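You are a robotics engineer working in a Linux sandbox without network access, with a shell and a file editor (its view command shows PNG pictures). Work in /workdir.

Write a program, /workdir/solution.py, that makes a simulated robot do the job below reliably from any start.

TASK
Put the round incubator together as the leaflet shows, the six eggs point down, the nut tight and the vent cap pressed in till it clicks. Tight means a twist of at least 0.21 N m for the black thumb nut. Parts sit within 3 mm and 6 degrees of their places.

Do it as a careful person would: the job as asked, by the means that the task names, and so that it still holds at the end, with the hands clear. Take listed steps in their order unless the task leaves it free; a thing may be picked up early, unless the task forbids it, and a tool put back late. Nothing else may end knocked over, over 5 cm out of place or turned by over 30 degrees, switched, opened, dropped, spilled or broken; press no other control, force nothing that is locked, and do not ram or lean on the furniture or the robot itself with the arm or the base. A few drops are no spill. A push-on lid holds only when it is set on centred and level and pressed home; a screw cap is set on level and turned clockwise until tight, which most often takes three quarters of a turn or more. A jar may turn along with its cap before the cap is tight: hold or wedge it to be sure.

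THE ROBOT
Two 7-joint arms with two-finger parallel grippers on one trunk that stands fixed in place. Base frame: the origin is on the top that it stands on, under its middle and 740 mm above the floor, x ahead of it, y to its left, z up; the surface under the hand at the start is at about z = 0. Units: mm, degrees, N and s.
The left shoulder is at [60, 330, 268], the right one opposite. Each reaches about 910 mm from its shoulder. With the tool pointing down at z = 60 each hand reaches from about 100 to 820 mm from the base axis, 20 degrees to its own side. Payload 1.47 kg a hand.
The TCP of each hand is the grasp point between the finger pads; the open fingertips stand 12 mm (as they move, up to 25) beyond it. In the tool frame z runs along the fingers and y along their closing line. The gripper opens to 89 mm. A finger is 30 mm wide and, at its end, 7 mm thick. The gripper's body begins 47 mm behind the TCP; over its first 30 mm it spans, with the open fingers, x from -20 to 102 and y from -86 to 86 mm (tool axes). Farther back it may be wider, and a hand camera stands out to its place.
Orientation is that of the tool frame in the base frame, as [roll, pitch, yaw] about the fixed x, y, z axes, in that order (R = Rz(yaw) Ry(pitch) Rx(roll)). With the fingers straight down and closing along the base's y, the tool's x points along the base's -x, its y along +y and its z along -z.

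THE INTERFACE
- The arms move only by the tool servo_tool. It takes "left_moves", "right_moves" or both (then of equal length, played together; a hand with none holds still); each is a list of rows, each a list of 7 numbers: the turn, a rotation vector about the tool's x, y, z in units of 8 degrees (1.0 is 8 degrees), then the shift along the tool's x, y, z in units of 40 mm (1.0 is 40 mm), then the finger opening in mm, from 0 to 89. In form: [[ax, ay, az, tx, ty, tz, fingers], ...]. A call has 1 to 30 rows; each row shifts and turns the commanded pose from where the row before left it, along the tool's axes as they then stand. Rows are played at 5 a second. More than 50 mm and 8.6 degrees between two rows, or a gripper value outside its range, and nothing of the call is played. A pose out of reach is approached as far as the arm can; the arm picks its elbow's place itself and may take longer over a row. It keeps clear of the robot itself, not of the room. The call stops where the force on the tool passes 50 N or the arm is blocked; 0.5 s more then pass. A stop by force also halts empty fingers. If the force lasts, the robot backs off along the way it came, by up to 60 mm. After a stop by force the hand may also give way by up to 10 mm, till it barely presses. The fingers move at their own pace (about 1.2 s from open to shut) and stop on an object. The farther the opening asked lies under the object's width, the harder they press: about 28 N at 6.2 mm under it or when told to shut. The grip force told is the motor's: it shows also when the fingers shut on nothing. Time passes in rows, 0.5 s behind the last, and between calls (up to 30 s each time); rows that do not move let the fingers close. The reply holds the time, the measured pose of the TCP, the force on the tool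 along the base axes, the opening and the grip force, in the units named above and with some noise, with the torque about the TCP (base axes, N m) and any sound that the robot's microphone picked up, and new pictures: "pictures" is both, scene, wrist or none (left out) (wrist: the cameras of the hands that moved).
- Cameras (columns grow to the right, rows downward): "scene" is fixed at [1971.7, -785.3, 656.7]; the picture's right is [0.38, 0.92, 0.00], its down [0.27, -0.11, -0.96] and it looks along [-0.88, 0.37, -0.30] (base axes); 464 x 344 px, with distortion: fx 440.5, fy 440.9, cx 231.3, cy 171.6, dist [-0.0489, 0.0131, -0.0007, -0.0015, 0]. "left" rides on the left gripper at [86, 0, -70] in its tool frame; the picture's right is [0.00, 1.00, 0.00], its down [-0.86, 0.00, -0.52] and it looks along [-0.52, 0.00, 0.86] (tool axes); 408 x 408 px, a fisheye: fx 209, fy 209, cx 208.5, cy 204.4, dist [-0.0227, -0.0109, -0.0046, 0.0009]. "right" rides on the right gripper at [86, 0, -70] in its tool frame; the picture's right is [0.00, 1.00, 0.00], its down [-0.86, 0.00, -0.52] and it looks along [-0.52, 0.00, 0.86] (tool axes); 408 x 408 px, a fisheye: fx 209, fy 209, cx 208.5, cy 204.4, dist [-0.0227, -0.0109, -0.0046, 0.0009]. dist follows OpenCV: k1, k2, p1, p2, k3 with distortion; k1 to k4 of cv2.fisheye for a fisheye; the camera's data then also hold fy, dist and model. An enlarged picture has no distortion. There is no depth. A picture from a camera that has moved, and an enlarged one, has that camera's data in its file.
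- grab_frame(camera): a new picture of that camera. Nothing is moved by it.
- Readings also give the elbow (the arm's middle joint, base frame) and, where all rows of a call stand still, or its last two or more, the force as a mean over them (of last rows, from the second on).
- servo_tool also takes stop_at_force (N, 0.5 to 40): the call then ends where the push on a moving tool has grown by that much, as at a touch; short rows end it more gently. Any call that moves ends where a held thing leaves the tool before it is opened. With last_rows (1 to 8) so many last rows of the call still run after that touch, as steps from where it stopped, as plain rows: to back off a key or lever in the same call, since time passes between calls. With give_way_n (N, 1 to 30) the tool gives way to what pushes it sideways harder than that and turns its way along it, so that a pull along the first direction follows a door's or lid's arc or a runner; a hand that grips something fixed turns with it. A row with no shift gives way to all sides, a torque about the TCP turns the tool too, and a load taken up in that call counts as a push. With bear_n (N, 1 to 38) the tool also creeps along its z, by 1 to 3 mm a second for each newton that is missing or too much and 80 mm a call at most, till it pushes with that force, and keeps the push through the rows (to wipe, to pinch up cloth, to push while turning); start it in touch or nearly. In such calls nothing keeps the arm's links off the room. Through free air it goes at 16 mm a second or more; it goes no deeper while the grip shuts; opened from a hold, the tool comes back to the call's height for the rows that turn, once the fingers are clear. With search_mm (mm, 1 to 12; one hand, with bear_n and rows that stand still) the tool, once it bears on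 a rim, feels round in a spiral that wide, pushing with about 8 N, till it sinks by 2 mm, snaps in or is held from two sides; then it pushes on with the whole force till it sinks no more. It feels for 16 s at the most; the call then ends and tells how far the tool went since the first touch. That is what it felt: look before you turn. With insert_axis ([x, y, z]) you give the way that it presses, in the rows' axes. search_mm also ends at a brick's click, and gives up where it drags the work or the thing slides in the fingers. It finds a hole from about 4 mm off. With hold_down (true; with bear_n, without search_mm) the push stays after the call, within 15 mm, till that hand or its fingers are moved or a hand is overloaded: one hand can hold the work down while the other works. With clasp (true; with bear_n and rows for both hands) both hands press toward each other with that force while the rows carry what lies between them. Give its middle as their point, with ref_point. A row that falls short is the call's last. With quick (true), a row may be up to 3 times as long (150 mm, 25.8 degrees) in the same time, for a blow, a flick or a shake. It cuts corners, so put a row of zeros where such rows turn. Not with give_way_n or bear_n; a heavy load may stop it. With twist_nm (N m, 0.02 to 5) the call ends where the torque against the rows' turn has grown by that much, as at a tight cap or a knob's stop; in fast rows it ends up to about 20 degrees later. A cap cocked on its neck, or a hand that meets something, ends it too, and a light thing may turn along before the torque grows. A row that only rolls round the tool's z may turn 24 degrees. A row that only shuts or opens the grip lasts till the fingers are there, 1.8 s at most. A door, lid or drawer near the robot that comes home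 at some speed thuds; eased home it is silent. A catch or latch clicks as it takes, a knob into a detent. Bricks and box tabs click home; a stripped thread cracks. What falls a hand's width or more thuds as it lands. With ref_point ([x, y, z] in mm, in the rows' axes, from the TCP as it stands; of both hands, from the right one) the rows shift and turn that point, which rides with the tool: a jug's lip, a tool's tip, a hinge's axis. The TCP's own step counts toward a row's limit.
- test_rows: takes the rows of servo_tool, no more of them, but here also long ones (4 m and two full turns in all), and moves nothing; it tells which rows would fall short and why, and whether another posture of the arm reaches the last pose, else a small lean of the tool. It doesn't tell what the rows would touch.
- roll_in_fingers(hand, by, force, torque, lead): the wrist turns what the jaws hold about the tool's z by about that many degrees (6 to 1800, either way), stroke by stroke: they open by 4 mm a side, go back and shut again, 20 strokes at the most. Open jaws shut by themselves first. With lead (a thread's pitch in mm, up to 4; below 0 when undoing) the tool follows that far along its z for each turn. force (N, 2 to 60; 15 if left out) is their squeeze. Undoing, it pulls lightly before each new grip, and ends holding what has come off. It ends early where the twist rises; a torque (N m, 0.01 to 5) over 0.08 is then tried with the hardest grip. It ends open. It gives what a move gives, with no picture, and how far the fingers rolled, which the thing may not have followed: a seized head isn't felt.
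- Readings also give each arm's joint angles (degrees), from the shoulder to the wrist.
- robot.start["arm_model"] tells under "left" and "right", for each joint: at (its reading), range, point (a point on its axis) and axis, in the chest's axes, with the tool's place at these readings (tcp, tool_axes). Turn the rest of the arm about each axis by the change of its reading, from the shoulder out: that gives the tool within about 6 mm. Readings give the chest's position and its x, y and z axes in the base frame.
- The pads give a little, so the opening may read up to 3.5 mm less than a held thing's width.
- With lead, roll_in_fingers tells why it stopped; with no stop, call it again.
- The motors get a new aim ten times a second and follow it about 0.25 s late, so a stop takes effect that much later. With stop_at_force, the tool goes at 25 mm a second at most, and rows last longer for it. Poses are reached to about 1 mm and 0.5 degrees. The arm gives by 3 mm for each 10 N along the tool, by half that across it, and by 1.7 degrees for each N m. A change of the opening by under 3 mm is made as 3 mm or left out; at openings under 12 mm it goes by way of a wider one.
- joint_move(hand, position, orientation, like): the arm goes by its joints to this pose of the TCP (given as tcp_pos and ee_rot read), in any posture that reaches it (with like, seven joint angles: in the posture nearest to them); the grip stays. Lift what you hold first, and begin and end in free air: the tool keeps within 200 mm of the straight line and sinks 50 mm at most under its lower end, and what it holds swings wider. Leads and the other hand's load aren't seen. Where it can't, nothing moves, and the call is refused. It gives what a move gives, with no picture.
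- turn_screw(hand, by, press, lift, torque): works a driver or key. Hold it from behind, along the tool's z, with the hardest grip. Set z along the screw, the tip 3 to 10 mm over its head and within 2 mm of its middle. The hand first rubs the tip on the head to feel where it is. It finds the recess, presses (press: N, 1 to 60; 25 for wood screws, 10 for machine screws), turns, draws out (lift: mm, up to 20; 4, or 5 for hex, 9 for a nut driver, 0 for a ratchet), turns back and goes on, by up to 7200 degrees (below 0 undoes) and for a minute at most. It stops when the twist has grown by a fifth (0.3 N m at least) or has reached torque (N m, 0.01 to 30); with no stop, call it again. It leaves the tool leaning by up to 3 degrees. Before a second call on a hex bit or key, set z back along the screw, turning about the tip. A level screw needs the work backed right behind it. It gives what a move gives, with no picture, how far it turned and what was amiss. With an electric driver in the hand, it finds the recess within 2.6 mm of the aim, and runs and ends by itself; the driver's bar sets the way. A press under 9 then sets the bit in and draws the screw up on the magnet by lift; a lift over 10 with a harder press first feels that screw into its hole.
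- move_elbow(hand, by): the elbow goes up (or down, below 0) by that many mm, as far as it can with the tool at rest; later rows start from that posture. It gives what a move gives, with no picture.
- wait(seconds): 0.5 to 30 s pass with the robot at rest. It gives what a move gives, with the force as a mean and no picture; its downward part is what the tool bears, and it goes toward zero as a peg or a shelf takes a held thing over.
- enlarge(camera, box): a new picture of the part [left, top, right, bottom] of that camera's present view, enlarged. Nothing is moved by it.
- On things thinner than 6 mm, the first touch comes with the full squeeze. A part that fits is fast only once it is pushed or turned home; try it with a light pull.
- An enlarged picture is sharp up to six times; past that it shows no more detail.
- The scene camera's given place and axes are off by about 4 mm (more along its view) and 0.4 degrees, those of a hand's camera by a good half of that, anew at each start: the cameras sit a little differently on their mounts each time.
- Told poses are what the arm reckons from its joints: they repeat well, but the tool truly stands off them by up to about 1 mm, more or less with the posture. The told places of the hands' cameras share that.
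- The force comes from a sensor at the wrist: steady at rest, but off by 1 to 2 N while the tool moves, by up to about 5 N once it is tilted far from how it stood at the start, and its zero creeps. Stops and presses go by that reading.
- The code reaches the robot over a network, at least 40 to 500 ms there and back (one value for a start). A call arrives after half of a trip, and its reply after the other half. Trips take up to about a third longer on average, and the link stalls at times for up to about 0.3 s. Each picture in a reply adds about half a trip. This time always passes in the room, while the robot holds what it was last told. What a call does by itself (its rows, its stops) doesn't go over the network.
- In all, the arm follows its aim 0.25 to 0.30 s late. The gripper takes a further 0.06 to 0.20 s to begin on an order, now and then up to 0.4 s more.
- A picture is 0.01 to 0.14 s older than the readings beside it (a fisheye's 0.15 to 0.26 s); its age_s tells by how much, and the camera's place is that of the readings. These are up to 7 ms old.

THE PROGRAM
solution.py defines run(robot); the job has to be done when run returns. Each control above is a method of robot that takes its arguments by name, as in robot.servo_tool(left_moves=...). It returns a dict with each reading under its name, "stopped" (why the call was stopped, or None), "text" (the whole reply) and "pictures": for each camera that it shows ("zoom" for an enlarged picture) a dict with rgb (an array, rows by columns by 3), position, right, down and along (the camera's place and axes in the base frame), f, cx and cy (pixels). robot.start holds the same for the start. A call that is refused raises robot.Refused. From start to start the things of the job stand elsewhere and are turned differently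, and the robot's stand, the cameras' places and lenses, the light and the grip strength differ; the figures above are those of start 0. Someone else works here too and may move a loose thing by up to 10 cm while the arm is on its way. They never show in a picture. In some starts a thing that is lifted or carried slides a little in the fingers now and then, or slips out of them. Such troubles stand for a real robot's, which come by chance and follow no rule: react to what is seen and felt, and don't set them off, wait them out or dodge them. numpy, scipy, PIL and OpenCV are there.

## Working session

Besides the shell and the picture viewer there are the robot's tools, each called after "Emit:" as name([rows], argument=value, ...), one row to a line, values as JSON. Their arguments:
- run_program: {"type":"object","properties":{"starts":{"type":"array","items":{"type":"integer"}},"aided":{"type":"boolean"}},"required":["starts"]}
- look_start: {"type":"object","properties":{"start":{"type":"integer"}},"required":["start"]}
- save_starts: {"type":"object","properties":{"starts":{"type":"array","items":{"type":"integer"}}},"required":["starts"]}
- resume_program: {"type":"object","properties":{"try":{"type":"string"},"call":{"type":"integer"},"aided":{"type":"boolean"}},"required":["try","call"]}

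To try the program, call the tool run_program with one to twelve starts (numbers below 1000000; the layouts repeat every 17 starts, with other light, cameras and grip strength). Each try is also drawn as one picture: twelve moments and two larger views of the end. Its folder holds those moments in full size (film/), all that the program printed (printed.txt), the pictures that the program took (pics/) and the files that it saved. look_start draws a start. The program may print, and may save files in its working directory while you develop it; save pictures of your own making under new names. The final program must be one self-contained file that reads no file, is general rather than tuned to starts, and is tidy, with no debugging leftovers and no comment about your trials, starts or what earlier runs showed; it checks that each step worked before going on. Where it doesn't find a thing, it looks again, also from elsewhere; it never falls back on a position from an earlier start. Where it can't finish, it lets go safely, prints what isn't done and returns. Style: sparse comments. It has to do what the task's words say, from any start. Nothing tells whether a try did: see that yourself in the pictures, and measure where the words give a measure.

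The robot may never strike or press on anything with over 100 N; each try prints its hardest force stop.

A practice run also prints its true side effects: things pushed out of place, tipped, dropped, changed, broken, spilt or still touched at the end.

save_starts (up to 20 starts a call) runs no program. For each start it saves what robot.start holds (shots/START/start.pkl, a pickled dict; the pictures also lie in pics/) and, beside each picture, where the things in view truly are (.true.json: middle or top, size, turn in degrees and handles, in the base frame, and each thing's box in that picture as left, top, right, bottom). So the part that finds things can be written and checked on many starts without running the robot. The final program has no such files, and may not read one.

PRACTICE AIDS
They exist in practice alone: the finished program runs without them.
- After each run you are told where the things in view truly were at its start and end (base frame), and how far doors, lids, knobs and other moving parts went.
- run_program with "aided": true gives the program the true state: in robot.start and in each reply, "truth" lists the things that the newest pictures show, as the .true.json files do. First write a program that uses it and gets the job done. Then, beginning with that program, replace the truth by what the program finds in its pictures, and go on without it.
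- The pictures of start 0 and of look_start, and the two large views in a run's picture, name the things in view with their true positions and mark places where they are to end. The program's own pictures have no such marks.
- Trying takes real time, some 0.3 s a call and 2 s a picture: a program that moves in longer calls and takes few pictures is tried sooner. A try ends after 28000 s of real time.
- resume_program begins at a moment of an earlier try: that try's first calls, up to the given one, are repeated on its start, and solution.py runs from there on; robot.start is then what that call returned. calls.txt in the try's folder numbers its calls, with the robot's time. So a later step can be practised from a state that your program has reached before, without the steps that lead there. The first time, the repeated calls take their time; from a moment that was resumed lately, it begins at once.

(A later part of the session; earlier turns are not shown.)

```bash
cat /tmp/o1.txt | cut -c1-220; echo ------; cat /tmp/o2.txt | cut -c1-220
```

```text
063_start308 543 nut 141 True [389. -56. 118.] 42 true [] FALSE [0.11 0.   0.96 0.   0.54 0.  ] 5
063_start308 1001 cap 145 True [482.  44. 152.] 33 true [] FALSE [1.   0.97 1.   1.   1.   1.  ] 11
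063_start308 1015 cap 45 True [482.  44. 152.] 33 true [] FALSE [1.   1.   1.   0.96 1.   0.93] 11
063_start308 1040 cap 145 True [481.  43. 152.] 27 true [] FALSE [1.   1.   1.   1.   1.   0.97] 11
063_start308 1054 cap 45 True [482.  43. 152.] 27 true [] FALSE [1.   0.99 1.   0.96 1.   0.95] 11
063_start308 1079 cap 145 True [482.  43. 152.] 28 true [] FALSE [1.   0.99 1.   1.   1.   1.  ] 11
063_start308 1093 cap 45 True [482.  43. 152.] 28 true [] FALSE [1.   0.99 1.   0.95 1.   0.94] 11
063_start309 708 nut 45 True [746. -38.  15.] 90 true ([747.0, -38.0, 16.0], 90) OK [1.   1.   0.97 1.   0.96 0.97] 7
063_start309 755 nut 141 False [462.  31. 114.] 9 true ([502.0, 14.0, 59.0], 47) MISS  6
063_start309 769 nut 45 False [420. 210.  15.] 90 true [] OK  5
063_start309 821 nut 141 False [431.  44.   9.] 0 true ([502.0, 14.0, 59.0], 47) MISS  5
063_start309 873 nut 141 False [431.  44.   9.] 0 true ([502.0, 14.0, 59.0], 47) MISS  5
063_start309 925 nut 141 False [431.  44.   9.] 0 true ([502.0, 14.0, 59.0], 47) MISS  5
063_start309 1269 cap 145 False [429. -50. 158.] 0 true [] OK  5
063_start309 1283 cap 45 True [ 525. -171.    4.] 0 true ([526.0, -171.0, 13.0], 180) FALSE [1.   0.96 1.   0.99 1.   1.  ] 4
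063_start309 1327 cap 45 True [639. -62.  20.] 90 true ([640.0, -62.0, 20.0], 90) OK [1.   1.   1.   0.99 1.   1.  ] 6
063_start309 1352 cap 45 True [641. -63.  20.] 90 true ([640.0, -62.0, 20.0], 90) OK [1. 1. 1. 1. 1. 1.] 6
063_start309 1442 cap 45 True [637. -22.  13.] 180 true ([638.0, -22.0, 13.0], 180) OK [1. 1. 1. 1. 1. 1.] 6
063_start309 1528 cap 145 False [518.  45. 160.] 0 true [] OK  4
063_start310 488 nut 141 True [302.  86. 104.] 41 true [] FALSE [0.44 0.   0.37 0.   0.41 0.  ] 5
063_start310 504 nut 45 False [378. 211.  15.] 90 true [] OK  4
063_start310 949 cap 145 False [460.  46. 179.] 0 true [] OK  5
063_start310 1089 cap 145 False [431.  46. 179.] 1 true [] OK  4
063_start310 1378 cap 145 False [431.  45.  13.] 0 true [] OK  4
------
063_start308 95 pot 45 True [463. 286.  12.] 0 true ([463.0, 288.0, 13.0], 0) OK [0.85 0.86 1.   0.95 1.   0.94] 5
063_start308 126 pot 45 True [715.  85.  12.] 0 true ([716.0, 86.0, 13.0], 0) OK [1.   0.97 1.   0.94 1.   0.97] 5
063_start308 154 pot 45 True [626.  10.  12.] 0 true ([627.0, 12.0, 13.0], 0) OK [1.   0.95 1.   0.95 1.   0.95] 5
063_start308 179 pot 146 True [524.  18.  26.] 0 true ([524.0, 19.0, 27.0], 0) OK [1.   0.98 1.   1.   1.   0.98] 10
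063_start308 250 carousel 210 False [538.  42. 116.] 0 true ([650.0, 32.0, 47.0], 22) MISS  16
063_start308 267 carousel 45 False [650.  15.   2.] 0 true ([650.0, 32.0, 47.0], 22) MISS  16
063_start308 327 carousel 210 True [644.  31.  32.] 21 true ([650.0, 32.0, 47.0], 22) OK [0.98 0.99 0.8  1.   0.99 0.  ] 15
063_start308 343 carousel 45 True [644.  31.  32.] 22 true ([650.0, 32.0, 47.0], 22) OK [0.91 0.72 0.82 0.68 1.   0.67] 16
063_start308 360 carousel 45 True [644.  32.  33.] 22 true ([650.0, 32.0, 47.0], 22) OK [0.83 0.68 0.73 0.59 1.   0.7 ] 15
063_start308 385 carousel 210 True [642.  49.  33.] 22 true ([648.0, 51.0, 47.0], 22) OK [0.99 0.88 0.79 1.   1.   0.  ] 14
063_start308 401 carousel 45 True [642.  49.  33.] 22 true ([648.0, 51.0, 47.0], 22) OK [0.81 0.71 0.66 0.57 1.   0.68] 16
063_start308 418 carousel 45 True [642.  49.  33.] 22 true ([648.0, 51.0, 47.0], 22) OK [0.9  0.72 0.62 0.52 0.96 0.71] 15
063_start308 900 dome 220 True [ 303. -106.   85.] 0 true [] FALSE [0.98 0.   1.   0.   1.   0.  ] 3
063_start308 916 dome 45 True [ 304. -105.   85.] 0 true [] FALSE [0.42 0.37 0.5  0.5  0.42 0.38] 3
063_start308 941 dome 220 True [410. -35. 118.] 23 true [] FALSE [0.99 0.   0.97 0.   1.   0.  ] 4
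063_start308 955 dome 45 True [410. -35. 120.] 29 true [] FALSE [0.78 0.72 0.86 0.79 0.72 0.71] 3
063_start309 98 pot 45 True [586. 137.  12.] 0 true ([585.0, 138.0, 13.0], 0) OK [0.99 0.93 1.   0.95 1.   0.95] 5
063_start309 124 pot 45 True [548.  97.  12.] 0 true ([547.0, 98.0, 13.0], 0) OK [1.   0.99 1.   0.98 1.   0.97] 5
063_start309 149 pot 146 True [476.  18.  26.] 0 true ([475.0, 20.0, 27.0], 0) OK [1.   0.99 1.   1.   1.   0.99] 10
063_start309 235 carousel 210 True [601.  35.  31.] 21 true ([605.0, 36.0, 46.0], 21) OK [0.98 0.95 1.   0.96 0.98 0.  ] 15
063_start309 251 carousel 45 True [601.  36.  32.] 21 true ([605.0, 36.0, 46.0], 21) OK [1.   0.8  1.   0.86 0.99 0.7 ] 15
063_start309 268 carousel 45 True [601.  36.  32.] 21 true ([605.0, 36.0, 46.0], 21) OK [0.99 0.82 1.   0.75 0.96 0.7 ] 15
063_start309 330 carousel 45 True [601.  36.  32.] 21 true ([605.0, 36.0, 46.0], 21) OK [1.   0.85 1.   0.86 0.97 0.66] 16
063_start309 344 carousel 210 True [601.  35.  31.] 21 true ([605.0, 36.0, 46.0], 21) OK [0.99 0.96 1.   0.92 0.98 0.  ] 15
063_start309 360 carousel 45 True [601.  36.  32.] 21 true ([605.0, 36.0, 46.0], 21) OK [1.   0.81 1.   0.85 0.97 0.69] 16
063_start309 422 carousel 45 True [601.  36.  31.] 21 true ([605.0, 36.0, 46.0], 21) OK [1.   0.8  1.   0.86 0.96 0.69] 15
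063_start309 436 carousel 210 True [601.  35.  31.] 21 true ([605.0, 36.0, 46.0], 21) OK [0.98 0.95 1.   1.   0.99 0.  ] 14
063_start309 452 carousel 45 True [601.  36.  32.] 21 true ([605.0, 36.0, 46.0], 21) OK [0.99 0.84 1.   0.85 0.99 0.71] 15
063_start309 514 carousel 45 True [601.  36.  32.] 21 true ([605.0, 36.0, 46.0], 21) OK [1.   0.82 1.   0.81 0.96 0.65] 16
063_start309 528 carousel 210 True [601.  35.  31.] 21 true ([605.0, 36.0, 46.0], 21) OK [0.98 0.95 1.   1.   0.99 0.  ] 15
063_start309 544 carousel 45 True [601.  36.  32.] 21 true ([605.0, 36.0, 46.0], 21) OK [1.   0.84 1.   0.84 0.98 0.7 ] 16
063_start309 634 carousel 210 True [602.  35.  31.] 21 true ([605.0, 36.0, 46.0], 21) OK [0.97 0.97 1.   0.9  0.99 0.  ] 14
063_start309 676 carousel 210 True [431.  44.  44.] 0 true ([430.0, 45.0, 59.0], 0) OK [0.98 0.81 0.99 0.82 0.99 0.77] 35
063_start309 952 dome 220 True [321. -29. 114.] 24 true ([337.0, -21.0, 83.0], 25) OK [1.   0.   0.99 0.   1.   0.  ] 3
063_start309 966 dome 45 True [323. -29. 116.] 25 true ([337.0, -21.0, 83.0], 25) OK [0.58 0.58 0.79 0.68 0.5  0.46] 3
063_start309 990 dome 220 True [318.  13. 116.] 27 true ([337.0, 17.0, 86.0], 28) OK [1.   0.   0.99 0.   0.82 0.  ] 3
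063_start309 1004 dome 45 True [320.  13. 118.] 28 true ([337.0, 17.0, 86.0], 28) OK [0.64 0.61 0.72 0.65 0.61 0.64] 3
063_start309 1223 dome 45 True [618. -83.  85.] 0 true ([619.0, -83.0, 48.0], 0) OK [0.45 0.41 0.38 0.35 0.37 0.35] 3
063_start310 96 pot 146 True [429.  97.  26.] 0 true ([430.0, 97.0, 27.0], 0) OK [0.92 0.92 1.   1.   1.   1.  ] 10
063_start310 126 pot 45 True [564.  47.  12.] 0 true ([566.0, 47.0, 13.0], 0) OK [1.   0.99 1.   1.   1.   1.  ] 5
063_start310 155 pot 146 True [444.  -9.  30.] 14 true ([443.0, -9.0, 31.0], 14) OK [1. 1. 1. 1. 1. 1.] 5
063_start310 169 pot 45 True [443.  -9.  30.] 14 true ([443.0, -9.0, 31.0], 14) OK [1. 1. 1. 1. 1. 1.] 5
063_start310 274 carousel 210 True [573. -84.   1.] 0 true ([572.0, -84.0, 17.0], 0) OK [1.   0.   0.99 0.   0.99 0.  ] 15
063_start310 288 carousel 45 True [572. -84.   2.] 0 true ([572.0, -84.0, 17.0], 0) OK [0.96 0.75 1.   0.79 1.   0.79] 16
063_start310 305 carousel 45 True [572. -84.   1.] 0 true ([572.0, -84.0, 17.0], 0) OK [0.95 0.75 1.   0.79 1.   0.79] 17
063_start310 371 carousel 45 True [572. -83.   1.] 0 true ([571.0, -83.0, 17.0], 0) OK [0.96 0.74 1.   0.79 1.   0.79] 15
063_start310 385 carousel 210 True [572. -83.   1.] 0 true ([571.0, -83.0, 17.0], 0) OK [1.   0.   0.99 0.   0.99 0.  ] 15
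063_start310 401 carousel 45 True [572. -82.   2.] 0 true ([571.0, -83.0, 17.0], 0) OK [0.96 0.73 1.   0.8  1.   0.79] 16
063_start310 860 dome 45 True [ 215. -105.   85.] 0 true ([215.0, -105.0, 48.0], 0) OK [0.43 0.37 0.46 0.38 0.37 0.36] 3
063_start310 884 dome 220 True [349. -49. 116.] 26 true ([359.0, -37.0, 84.0], 26) OK [0.95 0.   0.98 0.   1.   0.  ] 3
063_start310 898 dome 45 True [349. -49. 117.] 26 true ([359.0, -37.0, 84.0], 26) OK [0.5  0.5  0.79 0.7  0.54 0.54] 3
063_start319 99 pot 45 True [ 439. -128.   12.] 0 true ([438.0, -129.0, 13.0], 0) OK [1.   0.99 1.   1.   1.   1.  ] 5
063_start319 124 pot 146 True [405. -71.  21.] 90 true ([405.0, -70.0, 21.0], 90) OK [1.   0.   0.99 0.   1.   0.  ] 6
063_start319 138 pot 45 True [406. -70.  21.] 90 true ([405.0, -70.0, 21.0], 90) OK [0.92 0.8  1.   0.89 1.   1.  ] 7
063_start319 166 pot 146 True [596. 123.   3.] 150 true ([589.0, 119.0, 13.0], 0) FALSE [0.83 0.   0.66 0.   1.   0.  ] 6
063_start319 180 pot 45 True [589. 120.  12.] 0 true ([589.0, 119.0, 13.0], 0) OK [1.   0.94 1.   0.93 1.   0.92] 5
063_start319 518 carousel 210 False [489.  30. 116.] 0 true ([512.0, 23.0, 96.0], 38) MISS  30
063_start319 533 carousel 45 False [ 417. -130.    2.] 0 true [] OK  12
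063_start319 623 carousel 210 False [489.  30.   2.] 0 true ([512.0, 23.0, 96.0], 38) MISS  29
063_start319 675 carousel 210 False [489.  30.   2.] 0 true ([512.0, 23.0, 96.0], 38) MISS  31
063_start319 777 carousel 210 False [489.  30.   2.] 0 true ([512.0, 23.0, 96.0], 38) MISS  29
063_start319 829 carousel 210 False [489.  30.   2.] 0 true ([512.0, 23.0, 96.0], 38) MISS  30
```

```bash
cd /workdir; wc -l src/*.py; cat src/10_geometry.py src/20_shapes.py src/30_world.py
```

```text
   130 src/10_geometry.py
   224 src/20_shapes.py
    80 src/30_world.py
   164 src/40_pictures.py
   164 src/45_fitting.py
   236 src/50_finding.py
   112 src/60_rig.py
   261 src/70_planning.py
   227 src/80_bench.py
   529 src/90_job.py
  2127 total
"""Puts the round incubator together: pots, carousel, thumb nut, eggs, dome and vent cap.

Poses are 4 x 4 matrices in the base frame; lengths are in mm and angles in degrees.
"""
from contextlib import contextmanager, suppress
from copy import copy
from dataclasses import dataclass, field
from itertools import product

import cv2
import numpy as np
from scipy.ndimage import maximum_filter1d
from scipy.sparse import coo_matrix
from scipy.sparse.csgraph import dijkstra
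from scipy.spatial import KDTree
from scipy.spatial.transform import Rotation, Slerp

HANDS = ("left", "right")


class Trouble(Exception):
    """A step did not work out."""


class Missing(Trouble):
    """A hand did not find a thing in its place."""

    def __init__(self, hand, thing):
        super().__init__(f"the {thing.name} is not where it was expected")
        self.hand, self.thing = hand, thing


# ---------------------------------------------------------------- geometry

def pose(rotation=np.eye(3), position=(0, 0, 0)):
    matrix = np.eye(4)
    matrix[:3, :3], matrix[:3, 3] = rotation, position
    return matrix


def shift(x=0.0, y=0.0, z=0.0):
    return pose(position=(x, y, z))


def turn(x=0.0, y=0.0, z=0.0):
    return pose(cv2.Rodrigues(np.radians([x, y, z]))[0])


def upward(poses, distance):
    return poses + np.multiply.outer(distance, shift(z=1) - np.eye(4))


def backward(poses, distance):
    return poses @ shift(z=-distance)


def levelled(matrix):
    return shift(*matrix[:2, 3]) @ turn(z=bearing(matrix[:, 0]))


def inverse(matrix):
    return pose(matrix[:3, :3].T, -matrix[:3, :3].T @ matrix[:3, 3])


def apply(matrix, points):
    return np.asarray(points, float) @ np.swapaxes(matrix[..., :3, :3], -1, -2) + (
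        matrix[:3, 3] if matrix.ndim == 2 else matrix[:, None, :3, 3])


def rotation_vector(matrix):
    return Rotation.from_matrix(matrix[:3, :3]).as_rotvec(degrees=True)


def nudged(matrix, change):
    """The pose shifted by change[:3] and turned about its own origin by change[3:], along the base axes."""
    return pose(turn(*change[3:6])[:3, :3] @ matrix[:3, :3], matrix[:3, 3] + change[:3])


def between(start, end, share):
    change = np.r_[end[:3, 3] - start[:3, 3], rotation_vector(end @ inverse(start))]
    return nudged(start, share * change)


def spaced(waypoints, stride, twirl=8.0):
    """The poses after the first along straight lines through the waypoints, at most so many mm and degrees apart."""
    path = []
    for start, end in zip(waypoints, waypoints[1:]):
        count = int(max(norm(end[:3, 3] - start[:3, 3]) / stride, norm(rotation_vector(inverse(start) @ end)) / twirl)) + 1
        path += [between(start, end, (i + 1) / count) for i in range(count)]
    return path


def heading_of(tool):
    return bearing(-tool[:3, 1]) - 90


def pointing_down(heading, lean=0.0):
    """Tool orientation with the camera's side towards heading, leaning so that this side rises."""
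    return turn(z=heading) @ turn(x=180) @ turn(y=lean)


def polar(radius, angle, z=0.0):
    radius, angle, z = np.broadcast_arrays(radius, np.radians(angle), z)
    return np.stack([radius * np.cos(angle), radius * np.sin(angle), z], -1).astype(float)


def bearing(vector):
    return np.degrees(np.arctan2(vector[1], vector[0]))


def wrapped(angle, period=360):
    return (angle + period / 2) % period - period / 2


def tilt_of(matrix):
    return np.degrees(np.arccos(np.clip(matrix[2, 2], -1, 1)))


def norm(vector):
    return np.linalg.norm(vector, axis=-1)


def differ(a, b, distance, angle):
    return norm(a[:3, 3] - b[:3, 3]) > distance or norm(rotation_vector(inverse(a) @ b)) > angle


def gap(a, b):
    """Horizontal distance between two poses."""
    return norm(a[:2, 3] - b[:2, 3])


# ---------------------------------------------------------------- the parts

@dataclass
class Kind:
    colour: str
    outline: list                   # (radius, height) of the coloured body of revolution
    rims: list                      # (radius, height, x, y) of sharp circles, seen from below only at height 0
    solids: list                    # (x, y, inner radius, outer radius, bottom, top, rounding)
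    width: float = 0                # where it is gripped
    opening: float = 0
    squeeze: float = 6
    tips: tuple = (0, 0)            # height of the fingertips on it in an upright and in a leaning grasp
    lead: float = 8                 # how far over its seat it meets its guide
    sag: float = 14                 # room that is left under it in case it slides in the fingers
    turns: int = 0                  # how many of its turns look alike; 0 for all
    lies: tuple = ()                # the tilts at which it can lie on its side

    @property
    def middle(self):
        heights = [z for _, z in self.outline] or [0]
        return np.array([0, 0, (min(heights) + max(heights)) / 2])

    @property
    def radius(self):
        return max((r for r, _ in self.outline), default=0)

    @property
    def extent(self):
        return max(solid[3] for solid in self.solids)

    @property
    def release(self):
        return (self.width + self.opening) / 2

    def resting(self, turned, x=0.0, y=0.0):
        """The pose in which it rests on the table, turned as given and with its middle over a place."""
        tilt = np.radians(tilt_of(turned) if self.lies else 0)
        height = max(r * np.sin(tilt) + (self.middle[2] - z) * np.cos(tilt) for r, z in self.outline + [(0, 0)])
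        return pose(turned[:3, :3], (x, y, height)) @ shift(*-self.middle)


RINGS = [polar(52, a)[:2] for a in (0, 120, 240)]
CUPS = [polar(58, a)[:2] for a in range(0, 360, 60)]
WELLS = list(product((-66, 0, 66), (-33, 33)))
EGG = [(20.94 * np.sin(t) * (1 + 0.13 * np.cos(t)), max(0, 26.3 + 28.7 * np.cos(t))) for t in np.linspace(0.05, 2.83, 19)]

KINDS = {
    "base": Kind("teal", [(100.3, 0), (100.3, 56)],
                 [(95.85, 54.4, 0, 0), (18.8, 41.2, 0, 0)] + [(26.15, 21.5, *c) for c in RINGS],
                 [(0, 0, 0, 100, 0, 14, 0), (0, 0, 89, 100, 0, 48, 0), (0, 0, 95, 100, 0, 56, 0),
                  (0, 0, 0, 19, 0, 42, 0), (0, 0, 0, 7, 0, 70, 0), (0, 0, 0, 3, 70, 92, 0)]
                 + [(*c, 22, 26, 0, 21.5, 0) for c in RINGS] + [(102, y, 0, 16, 0, 46, 0) for y in (-24, 0, 24)],
                 turns=3),
    "pot": Kind("blue", [(19.4, 0), (21.08, 1.2), (21.08, 25)], [(21.08, 25, 0, 0), (18, 25, 0, 0)],
                [(0, 0, 0, 21, 0, 25, 0)], width=42, opening=60, tips=(11, 4), lies=(90,)),
    "carousel": Kind("orange", [(85.1, 0), (85.1, 4)],
                     [(15.2, 34, 0, 0)] + [(r, 26, *c) for c in CUPS for r in (21.1, 25.8)],
                     [(0, 0, 0, 85, 0, 4, 0), (0, 0, 0, 15, 0, 34, 0)]
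                     + [(*c, 20, 25.7, 20, 26, 0) for c in CUPS] + [(*c, 0, 20, 0, 20, 0) for c in CUPS],
                     width=30, opening=37.5, squeeze=7, tips=(18, 18), lead=28, turns=6),
    "nut": Kind("black", [(10.4, 0), (15.3, 7.8), (15.3, 16.5), (13.6, 18)],
                [(3.3, 18, 0, 0), (3.3, 0, 0, 0), (10.4, 0, 0, 0)], [(0, 0, 0, 10.4, 0, 7, 0), (0, 0, 0, 15.6, 7, 18, 0)],
                width=30.4, opening=48, tips=(5, 3), lead=10, lies=(90, 47)),
    "egg": Kind("egg", EGG, [], [(0, 0, 0, 21, 9, 55, 21), (0, 0, 0, 14, 0, 28, 14)],
                width=41.5, opening=60, tips=(24, 17.2), lead=12, sag=6, lies=(84, 99)),
    "dome": Kind("teal", [(24.1, 75), (24.1, 95)], [(24.1, 95, 0, 0), (17.05, 95, 0, 0), (15.55, 93.5, 0, 0)],
                 [(0, 0, 0, 94.5, 0, 48, 0), (0, 0, 0, 94.5, 5, 75, 35), (0, 0, 15.4, 24, 72, 95, 0)],
                 width=48, opening=66, squeeze=8, tips=(77.5, 77)),
    "cap": Kind("red", [(13.8, 0), (15, 1.5), (20.05, 10), (20.05, 24), (18, 26)], [(20.05, 24, 0, 0)],
                [(0, 0, 0, 15, 0, 10, 0), (0, 0, 0, 20, 10, 26, 0)], width=40, opening=58, tips=(12.5, 6), lies=(90,)),
    "holder": Kind("pale", [], [(r, 26, *c) for c in WELLS for r in (21.1, 25.8)],
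                   [(*c, 19, 26, 0, 26, 0) for c in WELLS]),
}
SEATS = {
    "pot": [shift(*c, 13.5) for c in RINGS],
    "carousel": [shift(z=42) @ turn(z=30)],
    "nut": [shift(z=82)],
    "egg": [shift(*polar(58, angle, 46)) for angle in range(30, 360, 60)],
    "dome": [shift(z=48)],
    "cap": [shift(z=135)],
}
GUIDES = {"pot": "base", "carousel": "base", "nut": "carousel", "egg": "carousel", "dome": "carousel", "cap": "dome"}
COUNTS = {"base": 1, "carousel": 1, "dome": 1, "pot": 3, "cap": 1, "egg": 6, "nut": 1}

# The leaflet's stand, seen from the side as (y, z): the front edge, the board's top and the foot's rear edge.
STAND = np.array([(-96.5, 1.5), (53, 265), (96.5, 1.5)])
STAND_HALF_WIDTH = 210
STAND_OPENING = 56


@dataclass(eq=False)
class Thing:
    name: str
    pose: np.ndarray
    seat: np.ndarray = None                         # its pose in the base's frame, once it is mounted
    refused: list = field(default_factory=list)     # tool poses that did not work where it lies now

    @property
    def kind(self):
        return KINDS[self.name]

    @property
    def middle(self):
        return apply(self.pose, self.kind.middle)

    @property
    def stance(self):
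        tilt = tilt_of(self.pose)
        return "upright" if tilt < 30 or not self.kind.lies else "lying" if tilt < 150 else "upside down"

    @property
    def propped(self):
        """Whether it could not rest like this on the bare table."""
        return (self.pose[2, 3] > self.kind.resting(self.pose)[2, 3] + 3
                or min(abs(tilt_of(self.pose) - tilt) for tilt in (0, 180, *self.kind.lies)) > 8)


# ---------------------------------------------------------------- the robot

def fingertip(opening):
    """How far the fingertips stand beyond the TCP."""
    return np.sqrt(55 ** 2 - (35.5 - (89 - opening) / 2) ** 2) - 30


def gripper_balls(opening):
    """Balls (x, y, z, radius) that fill the gripper, in the tool frame."""
    tip, half = fingertip(opening), opening / 2
    side = [(x, half + 3.5, tip - z, 3.5) for x in (-12, -4, 4, 12) for z in (3.5, 11, 20, 33)]
    side += [(x, half + 8, tip - z, 5) for x in (-4, 4) for z in (16, 27)]
    side += [(0, half + 13, tip - 44, 14), (0, half + 26, tip - 61, 15), (0, half / 2 + 32, tip / 2 - 76, 16),
             (4, 26, -72, 26), (3, 24, -98, 32), (0, 14, -124, 38)]
    side += [(x, y, -53, 8) for x in (-13, 22) for y in (14, 42)] + [(-50, 12, z, 7) for z in (-76, -103)]
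    middle = [(0, 0, -75, 28), (-40, 0, -90, 17), (0, 0, -150, 44), (88, 0, -72, 22), (58, 0, -100, 12)]
    return np.array(side + [(x, -y, z, r) for x, y, z, r in side] + middle, float)


def carried_balls(thing, grasp, sag):
    """Balls that fill a thing that hangs by sag under its place, in the frame of the tool that holds it at grasp."""
    balls = []
    for x, y, _, outer, bottom, top, rounding in thing.kind.solids:
        radius = max(rounding, min(outer, top - bottom, 12) / 2)
        ring = polar(outer - radius, np.arange(0, 360, max(12, 500 / outer) if outer > radius else 360))
        balls += [(*(p + (x, y, bottom + radius)), radius) for p in ring]
    balls = np.array(balls)
    return np.c_[apply(inverse(thing.pose @ grasp) @ upward(thing.pose, -sag), balls[:, :3]), balls[:, 3]]


MAST = np.array([(0, 0, 0, 48, 0, 46, 0)] + [(x, 0, 0, 32, 40, 112, 0) for x in (15, -30, -75)]
                + [(x, y, 0, 20, 85, 120, 0) for x in (30, 58) for y in (-14, 14)]
                + [(-15 - 0.27 * (z - 100), 0, 0, 24, z - 24, z + 24, 24) for z in range(125, 800, 35)], float)


class Arm:
    """Kinematics of one arm."""

    def __init__(self, model, start):
        chest = pose(np.array(start["chest axes"]).T, start["chest position"])
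        self.rest = np.array(model["at"], float)
        self.limits = np.array(model["range"], float)
        self.points = apply(chest, model["point"])
        self.axes = np.array(model["axis"]) @ chest[:3, :3].T
        self.axes /= norm(self.axes)[:, None]
        self.tool = chest @ pose(Rotation.from_matrix(np.array(model["tool_axes"]).T).as_matrix(), model["tcp"])
        self.shoulder, self.sense = self.points[0], np.sign(self.axes[0, 2])    # the arms are mirror images
        self.column = np.array([(*self.shoulder[:2], 0, 64, 0, 14, 0), (*self.shoulder[:2], 0, 50, 0, 200, 0),
                                (*self.shoulder[:2], 0, 75, 190, 340, 50)])

    def forward(self, joints):
        """The joints' points and axes, and the tool's pose."""
        rotation, offset = np.eye(3), np.zeros(3)
        points, axes = np.empty((7, 3)), np.empty((7, 3))
        for i, angle in enumerate(np.radians(joints - self.rest)):
            points[i], axes[i] = rotation @ self.points[i] + offset, rotation @ self.axes[i]
            rotation = rotation @ cv2.Rodrigues(self.axes[i] * angle)[0]
            offset = points[i] - rotation @ self.points[i]
        return points, axes, pose(rotation, offset) @ self.tool

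    def solve(self, target, joints, free=1.0, steps=12):
        """The nearest joint angles that reach the pose, or None."""
        for _ in range(steps):
            points, axes, tool = self.forward(joints)
            twist = cv2.Rodrigues(target[:3, :3] @ tool[:3, :3].T)[0].ravel()
            error = np.r_[target[:3, 3] - tool[:3, 3], 300 * twist]
            if norm(error) < 0.5:
                inside = (joints > self.limits[:, 0] + 8) & (joints < self.limits[:, 1] - 8)
                return joints if inside.all() and 26 < joints[3] < 171 else None
            jacobian = np.vstack([np.cross(axes, tool[:3, 3] - points).T, 300 * axes.T]) * free
            change = np.degrees(jacobian.T @ np.linalg.solve(jacobian @ jacobian.T + 25 * np.eye(6), error))
            joints = joints + change * min(1, 20 / np.abs(change).max())
        return None

    def posture(self, target, swivel=0.0):
        """Joint angles for the pose with the elbow up, swung aside by swivel."""
        wrist = apply(target, (0, 0, -247)) - self.shoulder
        if norm(wrist) > 730:
            return None
        roll = wrapped(bearing(wrist) - heading_of(target))
        guess = np.array([bearing(wrist) * self.sense - swivel, 20, swivel, 90, 0, 65, roll * self.sense])
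        return self.solve(target, guess, np.array([1, 1, 0, 1, 1, 1, 1]), 30)

    def follow(self, joints, path):
        """The joint angles along a finely spaced path, or None."""
        passed = []
        for target in path:
            joints = self.solve(target, joints)
            if joints is None:
                return None
            passed.append(joints)
        return passed

    def link_balls(self, joints):
        """Balls that fill the links, from the wrist back to the shoulder."""
        points, axes, _ = self.forward(joints)
        shoulder, elbow, wrist, flange = points[[0, 3, 4, 6]]
        up = axes[4] * np.sign(axes[4] @ (elbow - wrist))
        back = axes[6] * np.sign(axes[6] @ (wrist - flange))
        aside = axes * self.sense
        balls = [(*(flange + back * d), 46) for d in (35, 85)] + [(*wrist, 60)]
        balls += [(*(wrist + up * d - aside[5] * out), 44) for d, out in ((0, 58), (55, 62), (110, 58), (160, 36))]
        balls += [(*(wrist + up * d), 50) for d in (180, 240)] + [(*elbow, 85), (*(elbow - aside[3] * 70), 62)]
        balls += [(*(points[2] + (shoulder - points[2]) * s), 65) for s in (0.1, 0.35, 0.6, 0.85)]
        balls += [(*(shoulder + (points[2] - shoulder) * s + aside[1] * out), 62) for s, out in ((0.35, 60), (0, 75))]
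        return np.array(balls)

# ---------------------------------------------------------------- the room

def solid_distances(solids, points):
    """Distance of each point from each upright ring with rounded edges."""
    x, y, inner, outer, bottom, top, rounding = solids.T.astype(np.float32)
    points = points.astype(np.float32)[..., None]
    radial = np.hypot(points[..., 0, :] - x, points[..., 1, :] - y)
    across = np.maximum(radial - outer + rounding, np.where(inner > 0, inner - radial, -np.inf))
    along = np.maximum(points[..., 2, :] - top, bottom - points[..., 2, :]) + rounding
    return np.hypot(np.maximum(across, 0), np.maximum(along, 0)) + np.minimum(np.maximum(across, along), 0) - rounding


def stand_distances(stand, points):
    """Distance of each point from the leaflet's board, its foot and the struts between them."""
    local = apply(inverse(stand), points)
    front, top, rear = STAND
    corners = [(front, top), (front, rear), (front + 0.65 * (top - front), rear)]
    distances = []
    for (a, b), half_width in zip(corners, (STAND_HALF_WIDTH, STAND_HALF_WIDTH, 130)):
        share = np.clip((local[..., 1:] - a) @ (b - a) / norm(b - a) ** 2, 0, 1)
        across = norm(local[..., 1:] - a - share[..., None] * (b - a))
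        distances.append(np.hypot(across, np.maximum(np.abs(local[..., 0]) - half_width, 0)))
    return np.min(distances, 0) - 2


def solids_of(thing):
    solids = np.array(thing.kind.solids, float)
    centres = apply(thing.pose, np.c_[solids[:, :2], solids[:, 4:6].mean(1)])
    half = (solids[:, 5] - solids[:, 4]) / 2
    if tilt_of(thing.pose) > 20:
        half = solids[:, 3] = np.maximum(half, solids[:, 3])
    return np.c_[centres[:, :2], solids[:, 2:4], centres[:, 2] - half, centres[:, 2] + half, solids[:, 6]]


def balls_as_solids(balls):
    x, y, z, radius = balls.T
    return np.c_[x, y, 0 * x, radius, z - radius, z + radius, radius]


def placed(balls, tool):
    """Balls in the tool frame, carried to one pose or to several."""
    centres = apply(np.asarray(tool), balls[:, :3])
    return np.concatenate([centres, np.broadcast_to(balls[:, 3:], centres.shape[:-1] + (1,))], -1)


class Obstacles:
    """What one hand has to keep clear of."""

    def __init__(self, things, stand, fixed, own):
        self.level = np.vstack([fixed] + [solids_of(t) for t in things if tilt_of(t.pose) < 5])
        self.tilted = [(inverse(t.pose), np.array(t.kind.solids)) for t in things if tilt_of(t.pose) >= 5]
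        self.stand, self.own = stand, own

    def room(self, balls, own=True, table=True):
        """The free space around each ball."""
        points = balls[..., :3]
        low, high = points.reshape(-1, 3).min(0) - 140, points.reshape(-1, 3).max(0) + 140
        solids = np.vstack([self.level] + [self.own] * own)
        near = (np.abs(solids[:, :2] - (low + high)[:2] / 2) < (high - low)[:2] / 2 + solids[:, 3:4]).all(1)
        solids = solids[near & (solids[:, 5] > low[2])]
        room = np.minimum(points[..., 0] + 190, 200)
        if table:
            room = np.minimum(room, points[..., 2])
        if len(solids):
            room = np.minimum(room, solid_distances(solids, points).min(-1))
        for frame, shape in self.tilted:
            room = np.minimum(room, solid_distances(shape, apply(frame, points)).min(-1))
        if self.stand is not None:
            room = np.minimum(room, stand_distances(self.stand, points) - 4)
        return room - balls[..., 3]

    def tool_room(self, balls, tools):
        """The free space around the balls of a tool at each of its poses."""
        return self.room(placed(balls, tools)).min(-1)

    def arm_room(self, arm, postures):
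        balls = np.array([arm.link_balls(joints) for joints in postures])
        return min(self.room(balls, own=False).min(), self.room(balls[:, :4]).min())
```

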